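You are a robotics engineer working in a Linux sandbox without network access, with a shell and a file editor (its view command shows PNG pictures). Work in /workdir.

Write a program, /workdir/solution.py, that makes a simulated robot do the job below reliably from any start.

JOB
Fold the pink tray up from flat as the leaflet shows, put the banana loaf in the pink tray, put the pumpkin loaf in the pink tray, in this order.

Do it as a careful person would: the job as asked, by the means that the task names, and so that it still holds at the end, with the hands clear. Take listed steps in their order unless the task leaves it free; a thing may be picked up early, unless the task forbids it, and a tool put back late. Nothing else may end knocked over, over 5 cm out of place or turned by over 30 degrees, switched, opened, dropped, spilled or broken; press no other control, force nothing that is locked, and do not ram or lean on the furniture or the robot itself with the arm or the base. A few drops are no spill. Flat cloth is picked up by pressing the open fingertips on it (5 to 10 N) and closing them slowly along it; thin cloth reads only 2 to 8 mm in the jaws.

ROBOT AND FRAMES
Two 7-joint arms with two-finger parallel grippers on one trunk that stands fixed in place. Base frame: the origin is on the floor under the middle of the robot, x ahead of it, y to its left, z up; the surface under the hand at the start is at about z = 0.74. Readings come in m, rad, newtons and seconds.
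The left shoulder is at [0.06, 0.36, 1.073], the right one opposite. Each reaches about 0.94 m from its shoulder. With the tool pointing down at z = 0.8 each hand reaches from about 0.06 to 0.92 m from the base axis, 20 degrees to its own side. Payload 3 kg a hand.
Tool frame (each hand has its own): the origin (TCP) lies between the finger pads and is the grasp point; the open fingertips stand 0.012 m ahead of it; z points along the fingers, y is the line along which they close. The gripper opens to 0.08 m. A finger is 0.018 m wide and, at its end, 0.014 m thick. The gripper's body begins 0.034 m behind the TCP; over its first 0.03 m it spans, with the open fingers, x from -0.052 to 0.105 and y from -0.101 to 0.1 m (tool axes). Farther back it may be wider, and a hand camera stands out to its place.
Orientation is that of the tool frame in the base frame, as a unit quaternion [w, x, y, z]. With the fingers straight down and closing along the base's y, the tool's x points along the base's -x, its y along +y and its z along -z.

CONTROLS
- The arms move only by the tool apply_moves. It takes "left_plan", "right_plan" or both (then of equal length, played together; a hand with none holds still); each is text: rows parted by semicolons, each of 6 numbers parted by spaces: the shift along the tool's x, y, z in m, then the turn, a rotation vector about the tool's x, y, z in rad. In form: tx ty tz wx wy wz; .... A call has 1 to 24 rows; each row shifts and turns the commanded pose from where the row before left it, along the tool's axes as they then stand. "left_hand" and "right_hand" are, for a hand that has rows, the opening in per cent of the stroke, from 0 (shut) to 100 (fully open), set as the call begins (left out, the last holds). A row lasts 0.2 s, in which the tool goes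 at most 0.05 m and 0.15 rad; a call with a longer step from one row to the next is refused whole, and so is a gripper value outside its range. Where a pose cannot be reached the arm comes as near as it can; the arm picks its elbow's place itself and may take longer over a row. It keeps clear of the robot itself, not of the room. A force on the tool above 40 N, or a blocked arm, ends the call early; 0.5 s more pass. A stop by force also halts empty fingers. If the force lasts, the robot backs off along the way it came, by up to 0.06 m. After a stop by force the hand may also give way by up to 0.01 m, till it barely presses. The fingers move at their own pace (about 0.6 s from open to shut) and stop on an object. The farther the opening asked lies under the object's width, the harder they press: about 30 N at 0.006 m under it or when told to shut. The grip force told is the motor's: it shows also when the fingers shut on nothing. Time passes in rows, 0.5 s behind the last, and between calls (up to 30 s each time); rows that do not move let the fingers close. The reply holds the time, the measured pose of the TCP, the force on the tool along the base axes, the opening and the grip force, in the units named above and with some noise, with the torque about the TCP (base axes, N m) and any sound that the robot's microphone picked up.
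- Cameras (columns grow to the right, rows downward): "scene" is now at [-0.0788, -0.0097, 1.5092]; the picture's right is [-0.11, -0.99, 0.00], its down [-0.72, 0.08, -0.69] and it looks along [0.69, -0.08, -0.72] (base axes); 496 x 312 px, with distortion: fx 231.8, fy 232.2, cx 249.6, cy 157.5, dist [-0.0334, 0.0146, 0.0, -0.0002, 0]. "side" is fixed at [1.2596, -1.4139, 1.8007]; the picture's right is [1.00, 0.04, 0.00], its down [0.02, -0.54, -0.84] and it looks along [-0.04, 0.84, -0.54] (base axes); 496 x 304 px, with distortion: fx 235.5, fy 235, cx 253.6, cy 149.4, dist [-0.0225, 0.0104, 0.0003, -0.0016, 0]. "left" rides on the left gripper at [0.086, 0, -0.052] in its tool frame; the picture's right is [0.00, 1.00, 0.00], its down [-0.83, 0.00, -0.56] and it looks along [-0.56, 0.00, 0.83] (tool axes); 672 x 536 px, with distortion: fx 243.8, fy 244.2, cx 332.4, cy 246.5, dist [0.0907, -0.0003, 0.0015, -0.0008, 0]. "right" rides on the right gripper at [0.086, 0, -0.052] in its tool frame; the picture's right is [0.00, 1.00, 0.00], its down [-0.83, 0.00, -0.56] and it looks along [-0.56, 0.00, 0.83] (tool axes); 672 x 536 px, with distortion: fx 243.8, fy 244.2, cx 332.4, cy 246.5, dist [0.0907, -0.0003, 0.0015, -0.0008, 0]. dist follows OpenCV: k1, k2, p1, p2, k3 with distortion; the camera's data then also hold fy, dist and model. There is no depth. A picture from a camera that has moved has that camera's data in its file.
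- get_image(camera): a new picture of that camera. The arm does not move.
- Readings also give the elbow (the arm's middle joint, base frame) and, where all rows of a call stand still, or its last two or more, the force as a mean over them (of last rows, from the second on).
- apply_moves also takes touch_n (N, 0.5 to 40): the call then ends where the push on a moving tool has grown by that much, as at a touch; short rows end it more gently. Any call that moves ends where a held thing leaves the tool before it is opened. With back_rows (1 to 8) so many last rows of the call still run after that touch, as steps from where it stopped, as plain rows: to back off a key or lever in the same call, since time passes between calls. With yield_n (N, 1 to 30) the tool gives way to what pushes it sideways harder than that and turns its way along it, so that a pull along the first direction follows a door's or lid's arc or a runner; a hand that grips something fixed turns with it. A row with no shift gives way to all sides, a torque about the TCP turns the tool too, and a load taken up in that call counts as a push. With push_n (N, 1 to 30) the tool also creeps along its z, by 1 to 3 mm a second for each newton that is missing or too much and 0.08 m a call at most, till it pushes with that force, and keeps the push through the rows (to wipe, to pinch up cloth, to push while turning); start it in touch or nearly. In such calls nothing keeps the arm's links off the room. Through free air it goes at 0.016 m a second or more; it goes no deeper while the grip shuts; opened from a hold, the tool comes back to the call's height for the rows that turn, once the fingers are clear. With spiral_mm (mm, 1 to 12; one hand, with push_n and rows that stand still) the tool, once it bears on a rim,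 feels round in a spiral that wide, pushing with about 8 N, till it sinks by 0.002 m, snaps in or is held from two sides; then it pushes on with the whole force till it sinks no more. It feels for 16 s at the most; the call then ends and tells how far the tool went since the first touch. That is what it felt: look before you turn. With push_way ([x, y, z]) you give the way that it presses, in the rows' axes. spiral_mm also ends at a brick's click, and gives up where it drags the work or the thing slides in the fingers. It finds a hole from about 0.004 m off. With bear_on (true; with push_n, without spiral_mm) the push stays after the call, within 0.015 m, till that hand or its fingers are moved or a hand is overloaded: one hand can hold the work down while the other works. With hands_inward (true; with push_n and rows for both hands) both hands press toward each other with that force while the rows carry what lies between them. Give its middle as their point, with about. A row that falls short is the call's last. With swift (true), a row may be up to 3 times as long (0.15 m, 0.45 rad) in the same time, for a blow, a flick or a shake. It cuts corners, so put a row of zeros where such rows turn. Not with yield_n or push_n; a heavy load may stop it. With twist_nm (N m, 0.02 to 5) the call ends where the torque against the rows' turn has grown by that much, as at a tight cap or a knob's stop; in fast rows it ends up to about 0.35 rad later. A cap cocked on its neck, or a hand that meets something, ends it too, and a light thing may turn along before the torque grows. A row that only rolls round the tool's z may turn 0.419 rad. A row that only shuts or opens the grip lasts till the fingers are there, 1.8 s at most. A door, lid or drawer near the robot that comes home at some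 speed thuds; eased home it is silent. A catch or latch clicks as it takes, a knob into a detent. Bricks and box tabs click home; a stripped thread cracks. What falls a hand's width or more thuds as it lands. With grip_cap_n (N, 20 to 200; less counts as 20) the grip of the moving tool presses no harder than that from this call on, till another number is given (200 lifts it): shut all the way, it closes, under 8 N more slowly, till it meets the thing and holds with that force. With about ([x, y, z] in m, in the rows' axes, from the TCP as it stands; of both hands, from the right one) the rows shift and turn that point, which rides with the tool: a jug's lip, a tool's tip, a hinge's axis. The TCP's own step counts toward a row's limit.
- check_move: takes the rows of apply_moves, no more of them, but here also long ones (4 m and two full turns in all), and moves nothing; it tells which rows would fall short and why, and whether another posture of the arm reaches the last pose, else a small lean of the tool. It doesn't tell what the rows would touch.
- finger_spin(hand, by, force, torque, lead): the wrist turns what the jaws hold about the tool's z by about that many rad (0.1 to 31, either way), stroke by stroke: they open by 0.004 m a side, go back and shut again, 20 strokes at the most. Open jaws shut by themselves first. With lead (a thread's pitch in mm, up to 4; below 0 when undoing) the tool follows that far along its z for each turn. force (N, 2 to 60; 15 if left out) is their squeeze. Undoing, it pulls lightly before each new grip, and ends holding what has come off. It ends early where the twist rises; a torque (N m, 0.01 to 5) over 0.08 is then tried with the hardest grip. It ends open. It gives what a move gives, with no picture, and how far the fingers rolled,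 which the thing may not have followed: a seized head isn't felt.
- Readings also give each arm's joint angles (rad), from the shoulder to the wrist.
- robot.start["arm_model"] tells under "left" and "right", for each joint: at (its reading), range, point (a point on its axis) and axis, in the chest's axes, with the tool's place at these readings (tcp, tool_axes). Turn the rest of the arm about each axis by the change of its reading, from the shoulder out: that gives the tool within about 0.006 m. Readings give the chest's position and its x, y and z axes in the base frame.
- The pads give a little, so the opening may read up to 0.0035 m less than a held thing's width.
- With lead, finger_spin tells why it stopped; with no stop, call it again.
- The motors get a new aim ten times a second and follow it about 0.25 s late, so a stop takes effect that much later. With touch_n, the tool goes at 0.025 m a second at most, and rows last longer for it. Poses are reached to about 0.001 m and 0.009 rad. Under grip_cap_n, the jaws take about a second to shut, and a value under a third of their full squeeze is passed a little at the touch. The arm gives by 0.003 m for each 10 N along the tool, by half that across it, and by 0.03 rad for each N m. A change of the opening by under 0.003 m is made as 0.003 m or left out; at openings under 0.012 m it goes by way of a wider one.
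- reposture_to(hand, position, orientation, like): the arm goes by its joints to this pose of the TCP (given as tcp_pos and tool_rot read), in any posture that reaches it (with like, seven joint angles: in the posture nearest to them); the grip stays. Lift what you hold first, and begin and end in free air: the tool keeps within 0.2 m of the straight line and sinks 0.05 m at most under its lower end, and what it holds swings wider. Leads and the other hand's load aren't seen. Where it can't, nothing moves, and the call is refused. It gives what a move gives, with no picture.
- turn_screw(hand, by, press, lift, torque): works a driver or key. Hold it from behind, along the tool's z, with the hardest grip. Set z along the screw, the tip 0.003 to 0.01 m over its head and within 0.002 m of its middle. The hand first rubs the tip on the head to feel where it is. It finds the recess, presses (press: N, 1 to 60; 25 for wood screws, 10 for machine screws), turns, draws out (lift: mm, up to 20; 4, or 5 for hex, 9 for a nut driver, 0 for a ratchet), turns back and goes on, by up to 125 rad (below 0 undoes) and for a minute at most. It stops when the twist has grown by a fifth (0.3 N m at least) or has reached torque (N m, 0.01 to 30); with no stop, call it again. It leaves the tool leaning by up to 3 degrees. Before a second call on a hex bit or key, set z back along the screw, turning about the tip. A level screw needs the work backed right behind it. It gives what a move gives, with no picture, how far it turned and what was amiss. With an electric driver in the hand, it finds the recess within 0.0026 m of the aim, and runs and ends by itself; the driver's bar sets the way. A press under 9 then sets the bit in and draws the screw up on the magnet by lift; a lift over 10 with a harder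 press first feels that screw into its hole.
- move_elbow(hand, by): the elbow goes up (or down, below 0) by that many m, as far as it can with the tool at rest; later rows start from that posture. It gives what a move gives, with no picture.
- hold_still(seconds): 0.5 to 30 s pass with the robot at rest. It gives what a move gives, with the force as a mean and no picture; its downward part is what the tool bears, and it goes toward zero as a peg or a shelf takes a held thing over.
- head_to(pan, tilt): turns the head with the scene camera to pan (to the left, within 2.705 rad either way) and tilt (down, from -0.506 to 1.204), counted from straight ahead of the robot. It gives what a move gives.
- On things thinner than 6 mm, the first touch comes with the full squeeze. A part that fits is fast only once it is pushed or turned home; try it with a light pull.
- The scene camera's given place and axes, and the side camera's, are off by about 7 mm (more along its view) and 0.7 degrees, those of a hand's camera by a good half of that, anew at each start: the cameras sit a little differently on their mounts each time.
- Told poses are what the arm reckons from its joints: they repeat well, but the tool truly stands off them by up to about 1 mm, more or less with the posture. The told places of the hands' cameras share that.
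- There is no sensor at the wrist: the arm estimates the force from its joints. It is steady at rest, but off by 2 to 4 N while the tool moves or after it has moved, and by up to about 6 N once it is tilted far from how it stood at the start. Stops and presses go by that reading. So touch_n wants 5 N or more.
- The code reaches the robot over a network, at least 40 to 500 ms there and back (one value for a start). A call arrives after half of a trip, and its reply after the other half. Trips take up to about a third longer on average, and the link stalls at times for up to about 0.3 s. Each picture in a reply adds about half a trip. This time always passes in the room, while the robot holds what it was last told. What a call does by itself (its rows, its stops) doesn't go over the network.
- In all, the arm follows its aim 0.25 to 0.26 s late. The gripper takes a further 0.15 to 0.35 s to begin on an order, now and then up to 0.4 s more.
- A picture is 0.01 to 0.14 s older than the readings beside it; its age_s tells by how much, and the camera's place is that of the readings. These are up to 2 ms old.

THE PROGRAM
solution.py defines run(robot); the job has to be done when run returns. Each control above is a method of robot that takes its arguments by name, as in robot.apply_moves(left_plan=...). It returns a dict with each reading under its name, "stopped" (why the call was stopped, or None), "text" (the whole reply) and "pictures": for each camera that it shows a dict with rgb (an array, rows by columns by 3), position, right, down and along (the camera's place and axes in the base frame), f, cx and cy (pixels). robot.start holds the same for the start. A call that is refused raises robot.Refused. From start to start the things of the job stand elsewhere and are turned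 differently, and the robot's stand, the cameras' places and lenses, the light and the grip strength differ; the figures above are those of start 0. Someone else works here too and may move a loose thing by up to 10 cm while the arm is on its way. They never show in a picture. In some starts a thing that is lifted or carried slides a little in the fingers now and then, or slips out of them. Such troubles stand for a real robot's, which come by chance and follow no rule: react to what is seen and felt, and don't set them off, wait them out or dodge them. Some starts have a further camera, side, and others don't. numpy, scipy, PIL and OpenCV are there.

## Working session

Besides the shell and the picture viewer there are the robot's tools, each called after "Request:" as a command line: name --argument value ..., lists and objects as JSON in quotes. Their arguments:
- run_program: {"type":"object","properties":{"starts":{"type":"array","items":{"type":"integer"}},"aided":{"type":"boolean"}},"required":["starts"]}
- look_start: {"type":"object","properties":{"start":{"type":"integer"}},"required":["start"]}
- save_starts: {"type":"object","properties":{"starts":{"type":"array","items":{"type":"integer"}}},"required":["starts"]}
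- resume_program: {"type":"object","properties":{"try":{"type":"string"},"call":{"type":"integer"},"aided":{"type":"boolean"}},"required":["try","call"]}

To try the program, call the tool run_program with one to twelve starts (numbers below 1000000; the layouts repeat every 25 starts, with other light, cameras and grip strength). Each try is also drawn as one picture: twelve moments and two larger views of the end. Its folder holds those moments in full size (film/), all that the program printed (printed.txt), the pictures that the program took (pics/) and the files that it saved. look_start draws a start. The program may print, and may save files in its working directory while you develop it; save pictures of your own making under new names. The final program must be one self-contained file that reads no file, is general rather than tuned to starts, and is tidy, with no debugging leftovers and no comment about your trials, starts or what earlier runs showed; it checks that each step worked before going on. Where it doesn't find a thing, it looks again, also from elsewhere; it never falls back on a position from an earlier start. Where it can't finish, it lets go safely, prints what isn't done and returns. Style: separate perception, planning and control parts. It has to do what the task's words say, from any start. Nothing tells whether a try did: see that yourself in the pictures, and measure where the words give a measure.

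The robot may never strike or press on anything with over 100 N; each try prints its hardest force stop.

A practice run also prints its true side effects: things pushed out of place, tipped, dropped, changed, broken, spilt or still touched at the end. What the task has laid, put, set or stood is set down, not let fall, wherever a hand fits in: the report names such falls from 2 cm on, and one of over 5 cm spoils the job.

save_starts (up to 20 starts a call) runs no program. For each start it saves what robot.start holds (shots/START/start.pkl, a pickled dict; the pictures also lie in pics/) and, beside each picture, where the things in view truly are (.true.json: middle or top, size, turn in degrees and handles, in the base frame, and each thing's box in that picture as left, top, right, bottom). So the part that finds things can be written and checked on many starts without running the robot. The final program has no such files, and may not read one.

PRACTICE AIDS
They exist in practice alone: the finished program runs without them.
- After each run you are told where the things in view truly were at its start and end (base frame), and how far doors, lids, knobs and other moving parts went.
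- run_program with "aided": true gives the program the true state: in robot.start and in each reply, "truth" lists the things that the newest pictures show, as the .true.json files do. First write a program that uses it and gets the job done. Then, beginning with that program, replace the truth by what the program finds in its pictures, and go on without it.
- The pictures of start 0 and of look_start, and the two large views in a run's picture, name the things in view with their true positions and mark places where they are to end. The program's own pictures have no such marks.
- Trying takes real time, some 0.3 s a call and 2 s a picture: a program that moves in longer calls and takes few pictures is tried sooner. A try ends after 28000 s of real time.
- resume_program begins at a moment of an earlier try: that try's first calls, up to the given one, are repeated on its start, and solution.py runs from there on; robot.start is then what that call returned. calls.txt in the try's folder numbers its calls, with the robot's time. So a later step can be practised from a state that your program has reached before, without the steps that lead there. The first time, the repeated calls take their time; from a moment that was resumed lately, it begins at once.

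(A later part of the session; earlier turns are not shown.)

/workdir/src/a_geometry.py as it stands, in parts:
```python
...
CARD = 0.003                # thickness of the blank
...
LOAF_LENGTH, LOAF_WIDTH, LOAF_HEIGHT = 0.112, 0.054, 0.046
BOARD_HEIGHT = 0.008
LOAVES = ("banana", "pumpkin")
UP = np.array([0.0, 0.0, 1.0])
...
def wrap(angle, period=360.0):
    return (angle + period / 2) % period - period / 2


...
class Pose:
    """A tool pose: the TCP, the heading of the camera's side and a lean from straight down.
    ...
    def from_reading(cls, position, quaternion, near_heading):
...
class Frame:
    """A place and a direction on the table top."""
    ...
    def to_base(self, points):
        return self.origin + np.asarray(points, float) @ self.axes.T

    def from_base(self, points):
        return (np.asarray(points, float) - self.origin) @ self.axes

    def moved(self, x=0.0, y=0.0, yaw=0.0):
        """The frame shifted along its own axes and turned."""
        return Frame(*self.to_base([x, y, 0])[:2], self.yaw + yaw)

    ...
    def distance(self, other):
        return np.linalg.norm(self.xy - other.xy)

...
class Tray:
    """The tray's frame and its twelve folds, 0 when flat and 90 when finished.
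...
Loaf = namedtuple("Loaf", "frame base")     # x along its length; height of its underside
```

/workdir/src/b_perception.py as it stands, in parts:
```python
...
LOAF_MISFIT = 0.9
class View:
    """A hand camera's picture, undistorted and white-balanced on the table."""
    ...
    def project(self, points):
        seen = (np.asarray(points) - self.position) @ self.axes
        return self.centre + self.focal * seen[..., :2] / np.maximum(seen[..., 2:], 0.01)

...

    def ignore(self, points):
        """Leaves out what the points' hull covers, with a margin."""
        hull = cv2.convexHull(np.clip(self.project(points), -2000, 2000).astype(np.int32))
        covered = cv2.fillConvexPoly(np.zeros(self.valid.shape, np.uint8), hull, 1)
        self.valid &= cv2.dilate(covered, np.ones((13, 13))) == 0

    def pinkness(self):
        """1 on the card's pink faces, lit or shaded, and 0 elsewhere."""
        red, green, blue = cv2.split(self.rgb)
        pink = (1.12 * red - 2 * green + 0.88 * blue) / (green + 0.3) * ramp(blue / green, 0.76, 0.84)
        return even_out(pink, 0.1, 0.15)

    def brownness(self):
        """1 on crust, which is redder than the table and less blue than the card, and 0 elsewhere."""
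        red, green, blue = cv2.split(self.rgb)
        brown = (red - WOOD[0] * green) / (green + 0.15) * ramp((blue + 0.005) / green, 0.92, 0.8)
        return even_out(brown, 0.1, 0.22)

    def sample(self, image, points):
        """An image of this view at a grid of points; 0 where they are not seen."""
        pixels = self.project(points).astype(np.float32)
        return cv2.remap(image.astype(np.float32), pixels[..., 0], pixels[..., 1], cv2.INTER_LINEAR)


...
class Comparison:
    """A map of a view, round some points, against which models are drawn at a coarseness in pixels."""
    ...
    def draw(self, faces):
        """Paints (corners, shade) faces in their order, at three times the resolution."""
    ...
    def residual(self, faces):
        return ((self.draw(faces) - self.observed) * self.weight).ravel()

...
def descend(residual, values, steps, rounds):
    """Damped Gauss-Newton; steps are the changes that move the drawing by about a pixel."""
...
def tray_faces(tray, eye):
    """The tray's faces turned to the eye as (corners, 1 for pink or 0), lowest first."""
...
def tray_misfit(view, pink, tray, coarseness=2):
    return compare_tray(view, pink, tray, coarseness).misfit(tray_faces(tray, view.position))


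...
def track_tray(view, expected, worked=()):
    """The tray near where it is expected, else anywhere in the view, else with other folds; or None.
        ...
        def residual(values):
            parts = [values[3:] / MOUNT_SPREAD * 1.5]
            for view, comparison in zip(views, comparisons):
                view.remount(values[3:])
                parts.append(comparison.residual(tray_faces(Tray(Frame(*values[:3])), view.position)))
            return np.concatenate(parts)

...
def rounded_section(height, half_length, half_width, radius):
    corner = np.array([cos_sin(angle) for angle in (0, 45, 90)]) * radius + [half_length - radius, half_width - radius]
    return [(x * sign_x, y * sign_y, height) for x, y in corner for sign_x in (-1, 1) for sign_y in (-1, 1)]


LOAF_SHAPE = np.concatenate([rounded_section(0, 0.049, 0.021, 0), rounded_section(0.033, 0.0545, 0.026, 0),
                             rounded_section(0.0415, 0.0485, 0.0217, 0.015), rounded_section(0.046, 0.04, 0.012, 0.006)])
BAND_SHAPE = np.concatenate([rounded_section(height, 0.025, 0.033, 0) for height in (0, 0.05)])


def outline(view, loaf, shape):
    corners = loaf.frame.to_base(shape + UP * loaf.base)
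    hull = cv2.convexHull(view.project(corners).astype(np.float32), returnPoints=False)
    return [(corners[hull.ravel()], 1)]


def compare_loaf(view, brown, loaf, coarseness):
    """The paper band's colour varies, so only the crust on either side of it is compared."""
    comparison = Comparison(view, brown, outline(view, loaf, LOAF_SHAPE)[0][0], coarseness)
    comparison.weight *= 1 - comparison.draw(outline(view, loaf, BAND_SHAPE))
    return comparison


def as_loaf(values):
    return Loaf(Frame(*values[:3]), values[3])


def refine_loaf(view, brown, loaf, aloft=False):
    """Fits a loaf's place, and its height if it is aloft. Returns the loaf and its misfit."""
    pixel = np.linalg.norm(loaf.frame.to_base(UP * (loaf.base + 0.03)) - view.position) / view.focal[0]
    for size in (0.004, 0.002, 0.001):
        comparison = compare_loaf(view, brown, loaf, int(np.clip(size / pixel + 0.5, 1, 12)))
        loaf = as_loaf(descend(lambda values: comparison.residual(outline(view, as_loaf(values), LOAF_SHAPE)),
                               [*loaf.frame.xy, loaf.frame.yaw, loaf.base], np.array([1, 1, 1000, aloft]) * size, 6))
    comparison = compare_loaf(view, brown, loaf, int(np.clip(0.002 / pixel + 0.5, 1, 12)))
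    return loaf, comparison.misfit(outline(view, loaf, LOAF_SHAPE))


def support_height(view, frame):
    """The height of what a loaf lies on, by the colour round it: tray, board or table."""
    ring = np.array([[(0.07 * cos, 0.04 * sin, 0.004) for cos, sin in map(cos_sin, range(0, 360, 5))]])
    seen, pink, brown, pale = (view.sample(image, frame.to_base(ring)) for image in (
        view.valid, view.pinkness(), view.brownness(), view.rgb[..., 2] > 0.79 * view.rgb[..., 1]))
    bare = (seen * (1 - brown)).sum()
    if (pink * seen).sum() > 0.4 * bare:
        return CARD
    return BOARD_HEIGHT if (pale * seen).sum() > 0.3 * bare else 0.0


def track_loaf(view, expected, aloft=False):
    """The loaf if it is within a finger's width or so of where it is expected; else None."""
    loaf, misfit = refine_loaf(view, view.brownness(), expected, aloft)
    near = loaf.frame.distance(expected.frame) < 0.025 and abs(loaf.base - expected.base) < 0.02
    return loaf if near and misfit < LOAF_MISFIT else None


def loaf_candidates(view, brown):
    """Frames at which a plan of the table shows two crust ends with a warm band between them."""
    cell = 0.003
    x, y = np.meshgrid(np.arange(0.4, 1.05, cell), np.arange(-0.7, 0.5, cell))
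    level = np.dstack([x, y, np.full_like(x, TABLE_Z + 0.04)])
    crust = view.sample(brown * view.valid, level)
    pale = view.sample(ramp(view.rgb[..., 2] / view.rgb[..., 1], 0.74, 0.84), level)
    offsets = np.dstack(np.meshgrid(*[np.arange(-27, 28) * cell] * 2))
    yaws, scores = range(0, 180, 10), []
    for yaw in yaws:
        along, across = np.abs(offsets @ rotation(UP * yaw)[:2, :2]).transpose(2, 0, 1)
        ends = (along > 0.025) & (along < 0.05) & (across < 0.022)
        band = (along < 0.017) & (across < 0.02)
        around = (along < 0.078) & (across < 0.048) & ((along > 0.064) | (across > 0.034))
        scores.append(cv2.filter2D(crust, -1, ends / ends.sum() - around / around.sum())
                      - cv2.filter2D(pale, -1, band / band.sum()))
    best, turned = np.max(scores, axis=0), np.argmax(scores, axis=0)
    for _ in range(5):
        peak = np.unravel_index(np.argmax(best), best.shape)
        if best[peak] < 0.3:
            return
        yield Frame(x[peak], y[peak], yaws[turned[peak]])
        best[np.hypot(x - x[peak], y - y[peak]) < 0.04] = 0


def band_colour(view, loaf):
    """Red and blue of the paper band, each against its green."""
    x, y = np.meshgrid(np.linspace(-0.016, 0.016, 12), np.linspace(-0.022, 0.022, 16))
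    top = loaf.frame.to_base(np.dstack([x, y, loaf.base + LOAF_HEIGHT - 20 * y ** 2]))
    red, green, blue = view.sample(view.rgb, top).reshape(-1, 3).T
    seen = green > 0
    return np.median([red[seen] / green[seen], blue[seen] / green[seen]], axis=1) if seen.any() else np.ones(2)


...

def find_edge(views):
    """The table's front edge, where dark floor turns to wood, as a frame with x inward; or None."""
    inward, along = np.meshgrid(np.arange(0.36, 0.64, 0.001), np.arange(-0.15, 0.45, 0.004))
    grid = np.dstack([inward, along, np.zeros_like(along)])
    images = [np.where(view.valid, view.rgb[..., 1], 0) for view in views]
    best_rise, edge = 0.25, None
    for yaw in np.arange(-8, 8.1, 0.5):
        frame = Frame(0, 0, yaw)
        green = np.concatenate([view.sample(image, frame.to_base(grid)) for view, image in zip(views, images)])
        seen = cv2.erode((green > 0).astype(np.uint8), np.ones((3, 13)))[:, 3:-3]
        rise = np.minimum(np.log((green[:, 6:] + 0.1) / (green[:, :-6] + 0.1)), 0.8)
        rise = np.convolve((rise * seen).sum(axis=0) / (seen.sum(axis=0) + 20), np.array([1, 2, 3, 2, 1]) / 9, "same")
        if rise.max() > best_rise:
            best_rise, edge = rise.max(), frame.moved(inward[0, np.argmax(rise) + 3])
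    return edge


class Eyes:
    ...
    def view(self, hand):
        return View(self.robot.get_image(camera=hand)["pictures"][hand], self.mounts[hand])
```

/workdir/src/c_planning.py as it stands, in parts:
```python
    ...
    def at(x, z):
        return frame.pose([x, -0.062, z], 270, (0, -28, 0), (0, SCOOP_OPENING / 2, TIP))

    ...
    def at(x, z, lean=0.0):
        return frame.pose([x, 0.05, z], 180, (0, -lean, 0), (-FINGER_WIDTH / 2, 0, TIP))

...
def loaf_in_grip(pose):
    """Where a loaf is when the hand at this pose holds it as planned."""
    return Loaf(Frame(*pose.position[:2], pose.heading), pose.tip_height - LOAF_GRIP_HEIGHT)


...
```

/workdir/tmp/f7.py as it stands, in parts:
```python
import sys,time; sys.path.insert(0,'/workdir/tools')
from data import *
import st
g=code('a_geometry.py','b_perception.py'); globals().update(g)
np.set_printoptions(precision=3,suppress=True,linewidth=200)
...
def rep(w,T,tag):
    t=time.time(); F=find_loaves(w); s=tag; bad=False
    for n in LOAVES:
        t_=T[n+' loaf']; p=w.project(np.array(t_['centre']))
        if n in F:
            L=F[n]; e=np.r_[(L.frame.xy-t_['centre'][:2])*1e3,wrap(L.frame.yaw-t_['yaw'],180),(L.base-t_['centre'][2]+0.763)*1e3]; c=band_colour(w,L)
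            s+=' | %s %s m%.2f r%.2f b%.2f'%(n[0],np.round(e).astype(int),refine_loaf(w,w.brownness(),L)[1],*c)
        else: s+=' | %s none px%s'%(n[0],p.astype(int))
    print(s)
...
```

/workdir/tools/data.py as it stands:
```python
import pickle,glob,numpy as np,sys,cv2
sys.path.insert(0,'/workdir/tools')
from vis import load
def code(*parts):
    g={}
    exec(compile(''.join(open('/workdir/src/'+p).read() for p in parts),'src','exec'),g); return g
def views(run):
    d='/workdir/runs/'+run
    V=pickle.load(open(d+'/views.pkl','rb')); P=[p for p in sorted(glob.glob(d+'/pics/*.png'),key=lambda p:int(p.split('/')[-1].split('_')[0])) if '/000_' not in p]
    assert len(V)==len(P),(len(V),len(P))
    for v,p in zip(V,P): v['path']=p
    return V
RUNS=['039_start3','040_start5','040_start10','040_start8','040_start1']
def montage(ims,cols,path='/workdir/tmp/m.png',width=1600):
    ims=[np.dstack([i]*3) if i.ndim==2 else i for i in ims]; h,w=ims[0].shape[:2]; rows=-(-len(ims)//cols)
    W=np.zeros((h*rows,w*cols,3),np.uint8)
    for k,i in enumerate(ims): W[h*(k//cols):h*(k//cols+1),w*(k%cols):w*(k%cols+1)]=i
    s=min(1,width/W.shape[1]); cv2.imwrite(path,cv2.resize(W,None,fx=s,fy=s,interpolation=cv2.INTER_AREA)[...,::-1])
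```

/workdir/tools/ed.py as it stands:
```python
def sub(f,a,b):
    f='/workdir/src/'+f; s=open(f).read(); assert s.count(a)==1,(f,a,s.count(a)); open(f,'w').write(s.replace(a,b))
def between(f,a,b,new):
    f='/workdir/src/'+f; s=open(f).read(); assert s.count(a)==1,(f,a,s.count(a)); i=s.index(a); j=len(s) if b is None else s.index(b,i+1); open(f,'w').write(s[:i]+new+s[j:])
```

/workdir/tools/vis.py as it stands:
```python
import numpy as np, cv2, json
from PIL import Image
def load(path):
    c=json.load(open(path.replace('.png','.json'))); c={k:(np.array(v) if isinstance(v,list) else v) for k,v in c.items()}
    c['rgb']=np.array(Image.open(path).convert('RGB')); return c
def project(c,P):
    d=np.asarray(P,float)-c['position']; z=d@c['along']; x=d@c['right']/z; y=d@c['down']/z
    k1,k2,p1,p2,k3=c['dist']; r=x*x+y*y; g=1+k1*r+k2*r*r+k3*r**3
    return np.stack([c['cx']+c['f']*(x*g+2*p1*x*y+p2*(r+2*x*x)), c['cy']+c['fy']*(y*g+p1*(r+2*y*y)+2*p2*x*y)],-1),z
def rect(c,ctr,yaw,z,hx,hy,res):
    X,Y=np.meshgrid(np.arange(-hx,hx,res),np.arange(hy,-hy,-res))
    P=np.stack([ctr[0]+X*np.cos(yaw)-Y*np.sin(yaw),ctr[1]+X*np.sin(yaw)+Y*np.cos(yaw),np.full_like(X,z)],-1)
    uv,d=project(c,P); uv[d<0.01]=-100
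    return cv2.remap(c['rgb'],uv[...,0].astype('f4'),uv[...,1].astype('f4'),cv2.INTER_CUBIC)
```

```bash
cd /workdir && cat > tmp/e1.py <<'E'
import sys; sys.path.insert(0,'/workdir/tools')
from ed import *
f='b_perception.py'
between(f,'def compare_loaf(','def loaf_candidates(','''def compare_loaf(view, brown, loaf, coarseness):
    """The paper band's colour varies, so only the crust on either side of it is compared."""
    comparison = Comparison(view, brown, outline(view, loaf, LOAF_SHAPE)[0][0], coarseness)
    comparison.weight *= 1 - comparison.draw(outline(view, loaf, BAND_SHAPE))
    return comparison


def refine_loaf(view, brown, loaf, freedom, shape=LOAF_SHAPE):
    """Fits a loaf along those of its (x, y, yaw, height) that are free. Returns it and its misfit."""
    def shifted(values):
        return Loaf(loaf.frame.moved(*values[:3]), loaf.base + values[3])

    pixel = np.linalg.norm(loaf.frame.to_base(UP * (loaf.base + 0.03)) - view.position) / view.focal[0]
    for size in (0.004, 0.002, 0.001):
        comparison = compare_loaf(view, brown, loaf, int(np.clip(size / pixel + 0.5, 1, 12)))
        loaf = shifted(descend(lambda values: comparison.residual(outline(view, shifted(values), shape)),
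                               np.zeros(4), np.array([1, 1, 1000, 1]) * freedom * size, 6))
    comparison = compare_loaf(view, brown, loaf, int(np.clip(0.002 / pixel + 0.5, 1, 12)))
    return loaf, comparison.misfit(outline(view, loaf, shape))


def support_height(view, frame):
    """The height of what a loaf lies on, by the colour round it: tray, board or table."""
    ring = np.array([[(0.07 * cos, 0.04 * sin, 0.004) for cos, sin in map(cos_sin, range(0, 360, 5))]])
    seen, pink, brown, pale = (view.sample(image, frame.to_base(ring)) for image in (
        view.valid, view.pinkness(), view.brownness(), view.rgb[..., 2] > 0.79 * view.rgb[..., 1]))
    bare = (seen * (1 - brown)).sum()
    if (pink * seen).sum() > 0.4 * bare:
        return CARD
    return BOARD_HEIGHT if (pale * seen).sum() > 0.12 * bare else 0.0


def track_loaf(view, expected, freedom, shape=LOAF_SHAPE):
    """The loaf if it is within a finger's width or so of where it is expected; else None."""
    loaf, misfit = refine_loaf(view, view.brownness(), expected, freedom, shape)
    near = loaf.frame.distance(expected.frame) < 0.025 and abs(loaf.base - expected.base) < 0.025
    return loaf if near and misfit < LOAF_MISFIT else None


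''')
between(f,'def band_colour(','def find_edge(','''def loaf_name(view, loaf):
    """The banana loaf has a yellow band and the pumpkin loaf an orange one; None if no band is seen."""
    x, y = np.meshgrid(np.linspace(-0.012, 0.012, 10), np.linspace(-0.022, 0.022, 16))
    patches = [loaf.frame.to_base(np.dstack([x + along, y, loaf.base + LOAF_HEIGHT - 20 * y ** 2]))
               for along in (0, -0.038, 0.038)]
    if min(view.sample(view.valid, patch).mean() for patch in patches) < 0.7:
        return None
    (red, green, blue), *ends = (np.median(view.sample(view.rgb, patch), axis=(0, 1)) for patch in patches)
    if red < 0.75 or blue > 0.78 * green or green < 1.35 * np.mean(ends, axis=0)[1]:
        return None
    return "pumpkin" if red > 1.22 * green else "banana"


def find_loaves(view):
    """The loaves that lie in the view, by name."""
    brown, found = view.brownness(), {}
    fits = [refine_loaf(view, brown, Loaf(frame, support_height(view, frame)), LYING)
            for frame in loaf_candidates(view, brown)]
    for loaf, misfit in sorted(fits, key=lambda fit: fit[1]):
        name = loaf_name(view, loaf) if misfit < LOAF_MISFIT else None
        if name is not None and all(loaf.frame.distance(other.frame) > 0.04 for other in found.values()):
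            found.setdefault(name, loaf)
    return found


''')
sub(f,'''BAND_SHAPE = np.concatenate([rounded_section(height, 0.025, 0.033, 0) for height in (0, 0.05)])
''','''SQUEEZED_SHAPE = LOAF_SHAPE * [1, 0.955, 1]
BAND_SHAPE = np.concatenate([rounded_section(height, 0.025, 0.033, 0) for height in (0, 0.05)])
LYING, ANYWHERE, IN_THE_JAWS = (1, 1, 1, 0), (1, 1, 1, 1), (1, 0, 0, 1)     # what is free of x, y, yaw and height
''')
sub(f,'''    def ignore(self, points):
        """Leaves out what the points' hull covers, with a margin."""
        hull = cv2.convexHull(np.clip(self.project(points), -2000, 2000).astype(np.int32))
''','''    def ignore(self, loaf):
        """Leaves out what a loaf covers, with a margin."""
        hull = np.clip(self.project(outline(self, loaf, LOAF_SHAPE)[0][0]), -2000, 2000).astype(np.int32)
''')
E
python3 tmp/e1.py && cat > tmp/g3.py <<'E'
import sys; sys.path.insert(0,'/workdir/tools')
from data import *
g=code('a_geometry.py','b_perception.py','c_planning.py'); globals().update(g)
np.set_printoptions(precision=3,suppress=True,linewidth=200)
M=pickle.load(open('/workdir/tmp/mounts.pkl','rb'))
ims=[]
for r in RUNS:
    for v in views(r)[6:]:
        if v['hand']!='right' or v['tcp'][2]>0.9 or v['opening']>0.055: continue
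        w=View(load(v['path']),M[r,'right']); P=Pose.from_reading(v['tcp'],v['rot'],215)
        t,o=sorted((v['T'][n+' loaf'] for n in LOAVES),key=lambda t:np.linalg.norm(np.array(t['centre'])-v['tcp']))
        base=t['centre'][2]-0.763
        w.ignore(Loaf(Frame(*o['centre'][:2],o['yaw']),o['centre'][2]-0.763))
        E=loaf_in_grip(P)
        L,m=refine_loaf(w,w.brownness(),E,IN_THE_JAWS,SQUEEZED_SHAPE)
        e=np.r_[Frame(*t['centre'][:2],P.heading).from_base(L.frame.origin)[:2]*1e3,wrap(L.frame.yaw-t['yaw'],180),(L.base-base)*1e3]
        s=''
        if P.tip_height>0.08:
            w.ignore(L); tr=v['true']; X=Tray(Frame(*tr[:3]),tr[3]); X0=Tray(X.frame.moved(0.003,-0.003,1),np.full((4,3),90.))
            Y=track_tray(w,X0); s='None' if Y is None else '%s m%.2f'%(np.round(np.r_[(Y.frame.xy-X.frame.xy)*1e3,Y.frame.yaw-X.frame.yaw],1),tray_misfit(w,w.pinkness(),Y))
            im=np.clip(w.rgb*150*(0.5+0.5*w.valid[...,None]),0,255).astype(np.uint8).copy()
            for c,_ in tray_faces(Y or X0,w.position): cv2.polylines(im,[np.clip(w.project(c),-3000,3000).astype(np.int32)],True,(0,255,0),1)
            ims.append(im)
        print(r,v['n'],t['name'][:3],'tip %.3f base %.3f tilt %.0f'%(P.tip_height,base,t['tilt']),'err',np.round(e,1),'m%.2f'%m, 'dz_exp %.1f'%((L.base-E.base)*1e3),s)
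montage(ims,3,width=1500)
E
python3 tmp/g3.py; sed -i "s/c=band_colour(w,L)/c=0/; s/s+=' | %s %s m%.2f r%.2f b%.2f'.*/s+=' | %s %s'%(n[0],np.round(e).astype(int))/" tmp/f7.py; python3 tmp/f7.py shots | paste - - ; python3 tmp/f7.py runs | paste - -
```

```text
039_start3 612 ban tip 0.042 base 0.019 tilt 1 err [-0.6  0.9 -0.1 -0.7] m0.07 dz_exp 0.1 
039_start3 617 ban tip 0.093 base 0.070 tilt 2 err [-0.5  0.1  0.  -1.3] m0.07 dz_exp -0.1 [0.2 0.5 0.1] m0.12
039_start3 654 pum tip 0.043 base 0.019 tilt 0 err [-0.2  0.8 -0.2 -0.2] m0.06 dz_exp -0.0 
039_start3 657 pum tip 0.093 base 0.070 tilt 0 err [ 9.   0.2  0.  19.4] m0.99 dz_exp 20.4 None
040_start5 487 ban tip 0.042 base 0.020 tilt 0 err [-1.2 -0.6  0.3 -1.6] m0.07 dz_exp 0.5 
040_start5 490 ban tip 0.093 base 0.067 tilt 1 err [ 0.6 -0.6  0.5 -0.4] m0.03 dz_exp -2.2 [-1.9  0.4  0.8] m0.18
040_start10 491 ban tip 0.044 base 0.019 tilt 6 err [ 0.9 -0.1 -0.4  2.9] m0.13 dz_exp 2.3 
040_start10 496 ban tip 0.094 base 0.068 tilt 11 err [ 0.7 -0.6  0.1  5.6] m0.26 dz_exp 4.0 [-1.3 -0.8 -0.5] m0.14
040_start10 533 pum tip 0.045 base 0.020 tilt 0 err [-0.  -0.2 -0.1 -1.5] m0.03 dz_exp -2.0 
040_start10 538 pum tip 0.094 base 0.070 tilt 1 err [4.  0.  0.  4.4] m0.47 dz_exp 4.3 None
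040_start8 487 ban tip 0.042 base 0.020 tilt 0 err [-1.1  0.6 -0.2 -0.6] m0.01 dz_exp 1.2 
040_start8 490 ban tip 0.093 base 0.071 tilt 0 err [0.2 0.3 0.1 0.9] m0.14 dz_exp 2.8 [-0.9 -1.  -0.2] m0.13
040_start8 527 pum tip 0.042 base 0.020 tilt 0 err [-0.6  0.8  0.1 -1.9] m0.01 dz_exp 0.5 
040_start8 530 pum tip 0.093 base 0.071 tilt 0 err [-0.4  1.1 -0.2  0.2] m0.02 dz_exp 1.9 None
040_start1 462 ban tip 0.043 base 0.020 tilt 0 err [-0.7 -1.4 -0.1 -1.5] m0.02 dz_exp -0.4 
040_start1 467 ban tip 0.093 base 0.070 tilt 0 err [ 0.2 -0.6  0.2 -0.6] m0.03 dz_exp 0.1 [-1.2  0.1 -0.1] m0.18
040_start1 504 pum tip 0.043 base 0.020 tilt 0 err [-0.4 -1.1  0.2 -0.8] m0.01 dz_exp -0.1 
040_start1 507 pum tip 0.094 base 0.070 tilt 0 err [ 3.3 -1.2  0.2  6.2] m0.13 dz_exp 6.7 None
0 | b [ 0 -7  4  0] | p [-1 -7  0  0]	1 | b none px[300 284] | p none px[348 282]
2 | b [ 1 -4  0  0] | p [-2 -5  1  0]	3 | b [ 1 13 -1  0] | p [ 2 11  0  0]
4 | b [-7 -4 -1  0] | p [-7 -4  1  0]	5 | b [-1  5  0  0] | p [-3  4  0  0]
6 | b [-1 -1  1  0] | p [ 0 -1  0  0]	7 | b none px[393 272] | p [ 2  1 -3  0]
8 | b none px[631 344] | p none px[586 339]	9 | b [4 2 0 0] | p [3 2 0 0]
10 | b [ 2 -7  0  0] | p [ 1 -6  0  0]	11 | b [1 1 0 0] | p [0 1 1 0]
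12 | b [0 1 1 0] | p [0 1 1 0]	25 | b [2 1 0 0] | p [1 0 0 0]
26 | b none px[302 281] | p none px[356 278]	27 | b [-3 -1  0  0] | p [-3 -1  1  0]
28 | b [-11   0  -1   0] | p [-11  -2   0   0]	29 | b [ 0 -2  0  0] | p [ 0 -2  0  0]
30 | b none px[372 315] | p [ 2  0 -2  0]	31 | b [-4  0  0  0] | p [-6  1 -1  0]
32 | b [-5  2 -1  0] | p [-2  4  0  0]	33 | b [ 1 -3  1  0] | p [ 1 -1  0  0]
34 | b [ 5 -3  2  0] | p [ 2 -4  1  0]	35 | b [0 3 2 0] | p [-2  3  1  0]
36 | b [ 9 -2 -3  0] | p [ 6 -1  0  0]	37 | b none px[478 364] | p none px[480 340]
50 | b [2 3 0 0] | p [1 2 0 0]	51 | b none px[487 364] | p none px[529 363]
52 | b [ 0 -3  0  0] | p [ 2 -2  0  0]	53 | b none px[270 293] | p none px[320 290]
54 | b [-2  0 -1  0] | p [-3  1  0  0]	55 | b none px[361 312] | p [-6 -1  0  0]
56 | b [ 1  2 -1  0] | p [ 1  1 -1  0]	
039_start3 [(np.float64(0.521), 0.0), (np.float64(0.52), 0.0), (np.float64(0.52), -0.5)]	  4 z1.02 | b [ 1 -1 -1  0] | p none px[351 261]
  598 z0.94 | b [ 0 -1  0  0] | p [ 0 -1  0  0]	  601 z0.87 | b [-1 -1 -1  0] | p [-1 -1  0  0]
  626 z0.91 | b [ 4  0 -1  0] | p none px[133 289]	  637 z0.91 | b [ 4 -1  0  0] | p none px[135 288]
  640 z0.94 | b none px[636 169] | p [ 0 -1  0  0]	  643 z0.87 | b none px[760 175] | p [ 0 -1  0  0]
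  666 z0.91 | b [ 3 -1  1  0] | p [ 4  0 -1  0]	040_start5 [(np.float64(0.519), 0.0), (np.float64(0.518), -0.5), (np.float64(0.52), 0.5)]
  4 z1.02 | b [ 0  3 -2  0] | p [-1  2  0  0]	  473 z0.94 | b [0 1 0 0] | p [-1  0  1  0]
  476 z0.87 | b [-1  0  1  0] | p [-1 -1  1  0]	  497 z0.91 | b none px[337 328] | p none px[143 284]
040_start10 [(np.float64(0.473), -0.5), (np.float64(0.473), 0.0), (np.float64(0.473), -0.5)]	  4 z1.02 | b [ 0 -2  0  0] | p [-1 -1  0  0]
  477 z0.94 | b [ 1 -2 -1  0] | p [ 0  0 -1  0]	  480 z0.87 | b [ 1 -1 -1  0] | p [1 0 0 0]
  505 z0.91 | b [ 4 -2 -1  0] | p none px[-118  178]	  516 z0.91 | b [ 4 -3  0  0] | p none px[-110  180]
  519 z0.94 | b none px[661 270] | p [ 0 -1 -1  0]	  522 z0.87 | b none px[334 435] | p [ 1 -1 -1  0]
  547 z0.91 | b [ 4 -3  0  0] | p [ 3 -2 -1  0]	040_start8 [(np.float64(0.519), -0.5), (np.float64(0.52), 0.0), (np.float64(0.52), -0.5)]
  4 z1.02 | b [ 4 -1  1  0] | p [ 2 -2  0  0]	  473 z0.94 | b [ 1 -2  0  0] | p [ 0 -1 -1  0]
  476 z0.87 | b [ 0 -1  0  0] | p [-1 -1 -1  0]	  499 z0.91 | b [ 4 -1  0  0] | p none px[ 80 295]
  510 z0.91 | b [ 5 -2  0  0] | p none px[ 78 297]	  513 z0.94 | b none px[698 154] | p [ 0 -2  0  0]
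  516 z0.87 | b none px[1017  -13] | p [-1 -1  0  0]	  539 z0.91 | b [ 5 -2  0  0] | p [ 3 -1 -1  0]
040_start1 [(np.float64(0.519), -0.5), (np.float64(0.52), 0.0), (np.float64(0.519), -0.5)]	  4 z1.02 | b none px[305 296] | p none px[357 294]
  448 z0.94 | b [0 0 0 0] | p [0 0 0 0]	  451 z0.87 | b [-1  0  0  0] | p [-1  1  0  0]
  476 z0.91 | b [3 0 0 0] | p none px[162 330]	  487 z0.91 | b [ 4 -1  1  0] | p none px[162 329]
  490 z0.94 | b none px[667  69] | p [0 1 0 0]	  493 z0.87 | b none px[881   7] | p [-2  1  0  0]
  516 z0.91 | b [ 4 -1  0  0] | p [ 2  0 -1  0]	
```

View /workdir/tmp/m.png

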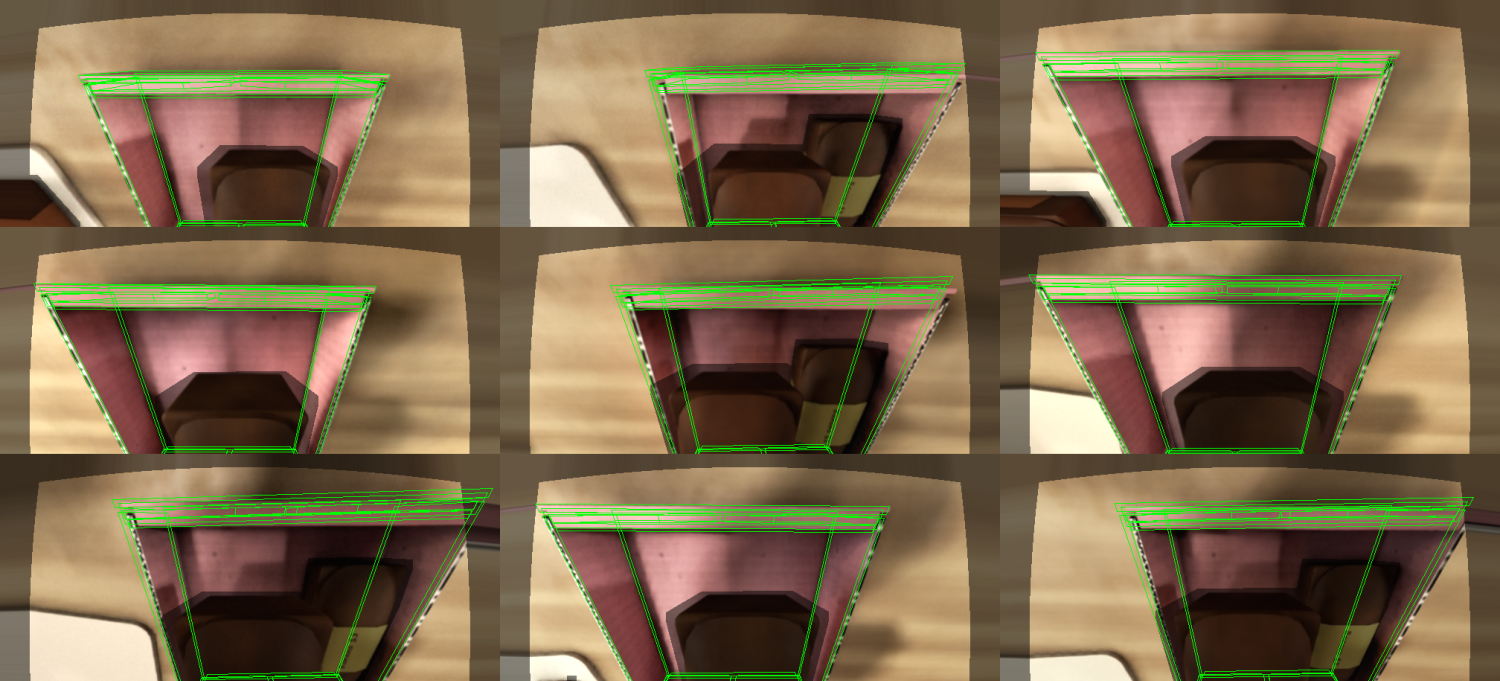

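```bash
cd /workdir && cat > tmp/g5.py <<'E'
import sys; sys.path.insert(0,'/workdir/tools')
from data import *
g=code('a_geometry.py','b_perception.py','c_planning.py'); globals().update(g)
M=pickle.load(open('/workdir/tmp/mounts.pkl','rb'))
ims=[]
for r,n in (('039_start3',657),('040_start10',538),('040_start8',530),('040_start1',507)):
    v=[v for v in views(r) if v['n']==n][0]
    w=View(load(v['path']),M[r,'right']); tr=v['true']; X=Tray(Frame(*tr[:3]),tr[3])
    im=np.clip(w.rgb*150,0,255).astype(np.uint8).copy()
    p=np.dstack([(w.pinkness()*255).astype(np.uint8)]*3).copy()
    for c,_ in tray_faces(X,w.position): cv2.polylines(p,[np.clip(w.project(c),-3000,3000).astype(np.int32)],True,(0,255,0),1)
    for t in (v['T'][n+' loaf'] for n in LOAVES): w.ignore(Loaf(Frame(*t['centre'][:2],t['yaw']),t['centre'][2]-0.763))
    print(tray_misfit(w,w.pinkness(),X), X.folds.round(0).tolist())
    p[...,2]=np.where(w.valid,p[...,2],128)
    ims+=[im,p,(w.brownness()*255).astype(np.uint8)]
montage(ims,3,width=1800)
E
python3 tmp/g5.py
```

```text
0.6614875 [[89.0, 90.0, 90.0], [90.0, 89.0, 90.0], [89.0, 90.0, 90.0], [90.0, 89.0, 90.0]]
0.55960166 [[89.0, 90.0, 90.0], [90.0, 89.0, 91.0], [90.0, 90.0, 90.0], [90.0, 89.0, 90.0]]
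0.58259577 [[89.0, 90.0, 90.0], [90.0, 89.0, 90.0], [90.0, 90.0, 90.0], [90.0, 88.0, 91.0]]
0.68439394 [[89.0, 90.0, 90.0], [90.0, 88.0, 91.0], [90.0, 90.0, 90.0], [90.0, 88.0, 91.0]]
```

View /workdir/tmp/m.png

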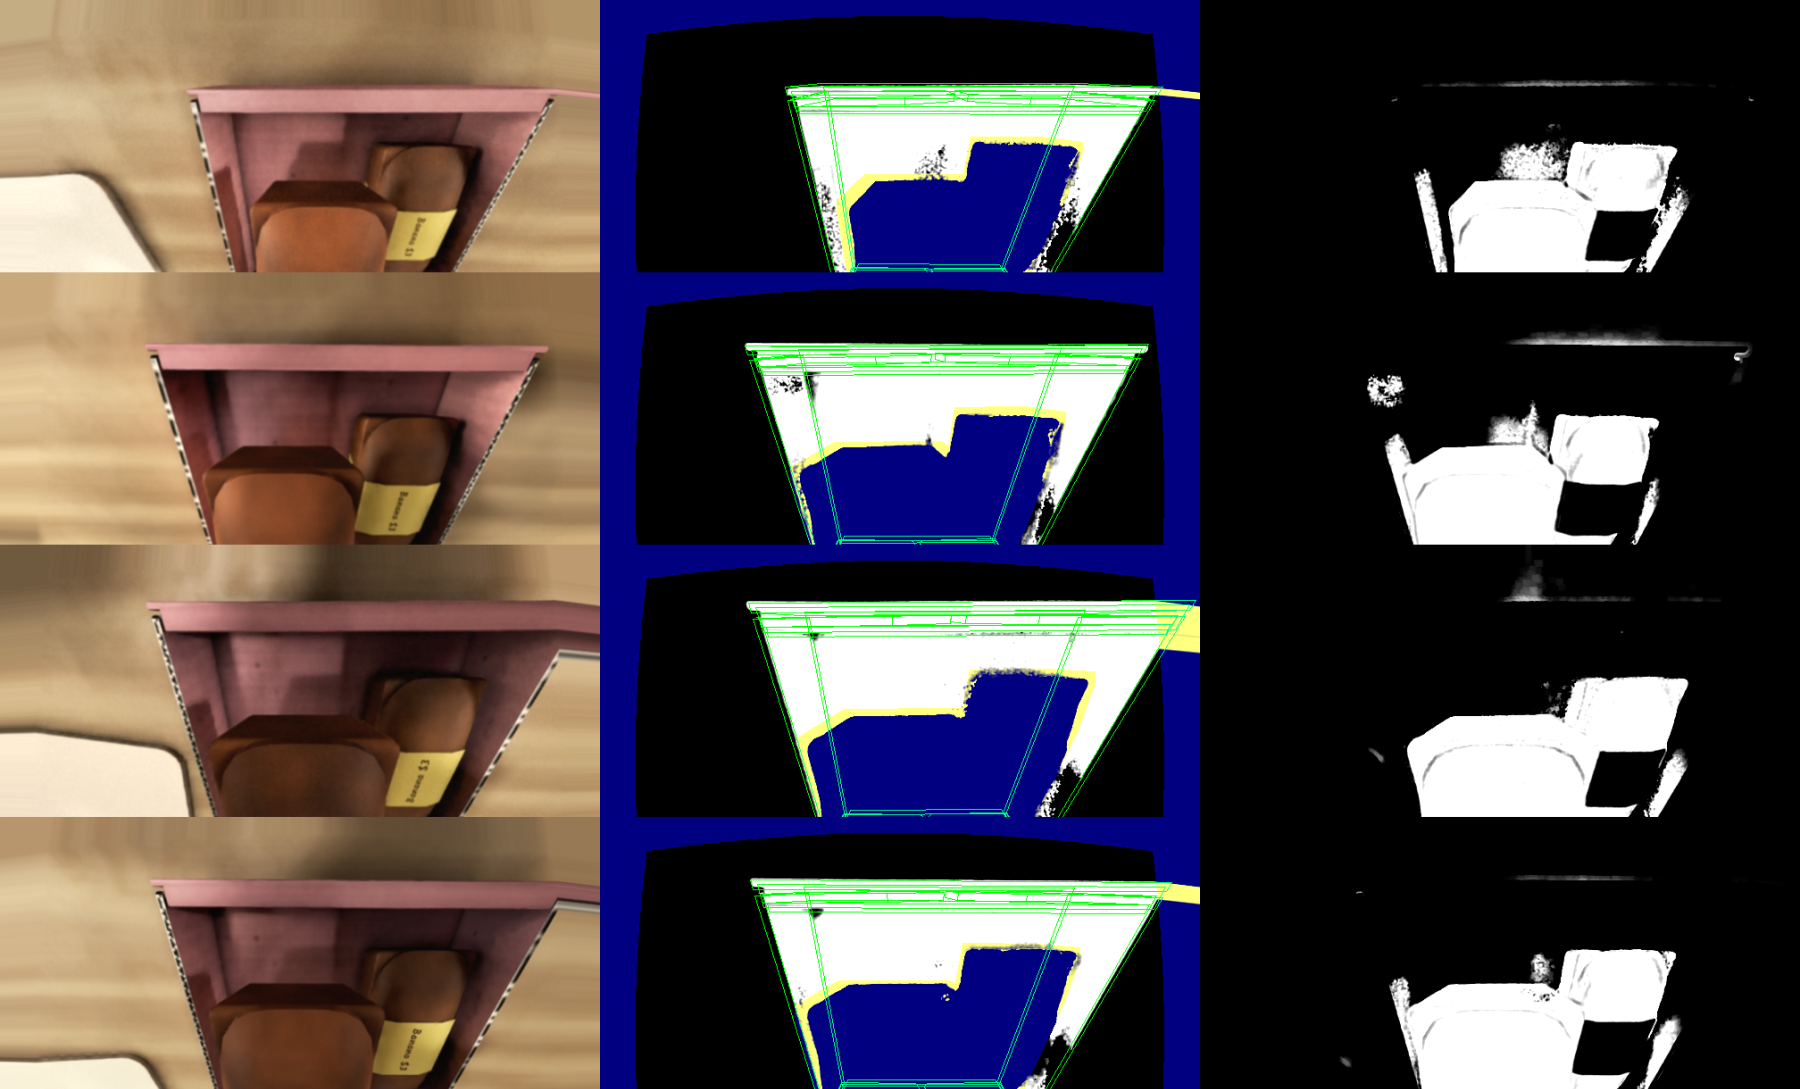

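```bash
cd /workdir && cat > tmp/g6.py <<'E'
import sys; sys.path.insert(0,'/workdir/tools')
from data import *
g=code('a_geometry.py','b_perception.py','c_planning.py'); globals().update(g)
M=pickle.load(open('/workdir/tmp/mounts.pkl','rb'))
ims=[]
for r in RUNS:
    C=np.zeros((400,500,3),np.float32)
    for v in views(r)[6:]:
        if v['hand']!='right': continue
        w=View(load(v['path']),M[r,'right']); tr=v['true']; X=Tray(Frame(*tr[:3]),tr[3])
        def hull(P): return cv2.fillConvexPoly(np.zeros(w.valid.shape,np.uint8),cv2.convexHull(np.clip(w.project(P),-3000,3000).astype(np.int32)),1)
        tm=hull(X.frame.to_base([[x*.074,y*.076,.055] for x in(-1,1) for y in(-1,1)]))
        lm=np.zeros_like(tm); cm=np.zeros_like(tm)
        for t in (v['T'][n+' loaf'] for n in LOAVES):
            L=Loaf(Frame(*t['centre'][:2],t['yaw']),t['centre'][2]-0.763); h=hull(L.frame.to_base(LOAF_SHAPE+UP*L.base)); lm|=h
            cm|=cv2.erode(h,np.ones((15,15)))&(1-hull(L.frame.to_base(BAND_SHAPE+UP*L.base)))
        tm&=1-cv2.dilate(lm,np.ones((15,15)))
        R,G,B=cv2.split(w.rgb)
        for ch,m in ((0,cm),(2,tm)):
            m=(m>0)&w.valid
            x=np.clip((R[m]/G[m]-1)*200,0,499).astype(int); y=np.clip((1.3-B[m]/G[m])*400,0,399).astype(int)
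            np.add.at(C[...,ch],(y,x),1)
    C=np.clip(np.log1p(C)*50,0,255).astype(np.uint8); C[...,1]=C[...,2]*0.7
    for b in (0.6,0.8,1.0): cv2.line(C,(0,int((1.3-b)*400)),(499,int((1.3-b)*400)),(90,90,90))
    for a in (1.5,2,2.5,3): cv2.line(C,(int((a-1)*200),0),(int((a-1)*200),399),(90,90,90))
    ims.append(C)
montage(ims,3,width=1500)
E
python3 tmp/g6.py
```

```text
(no output)
```

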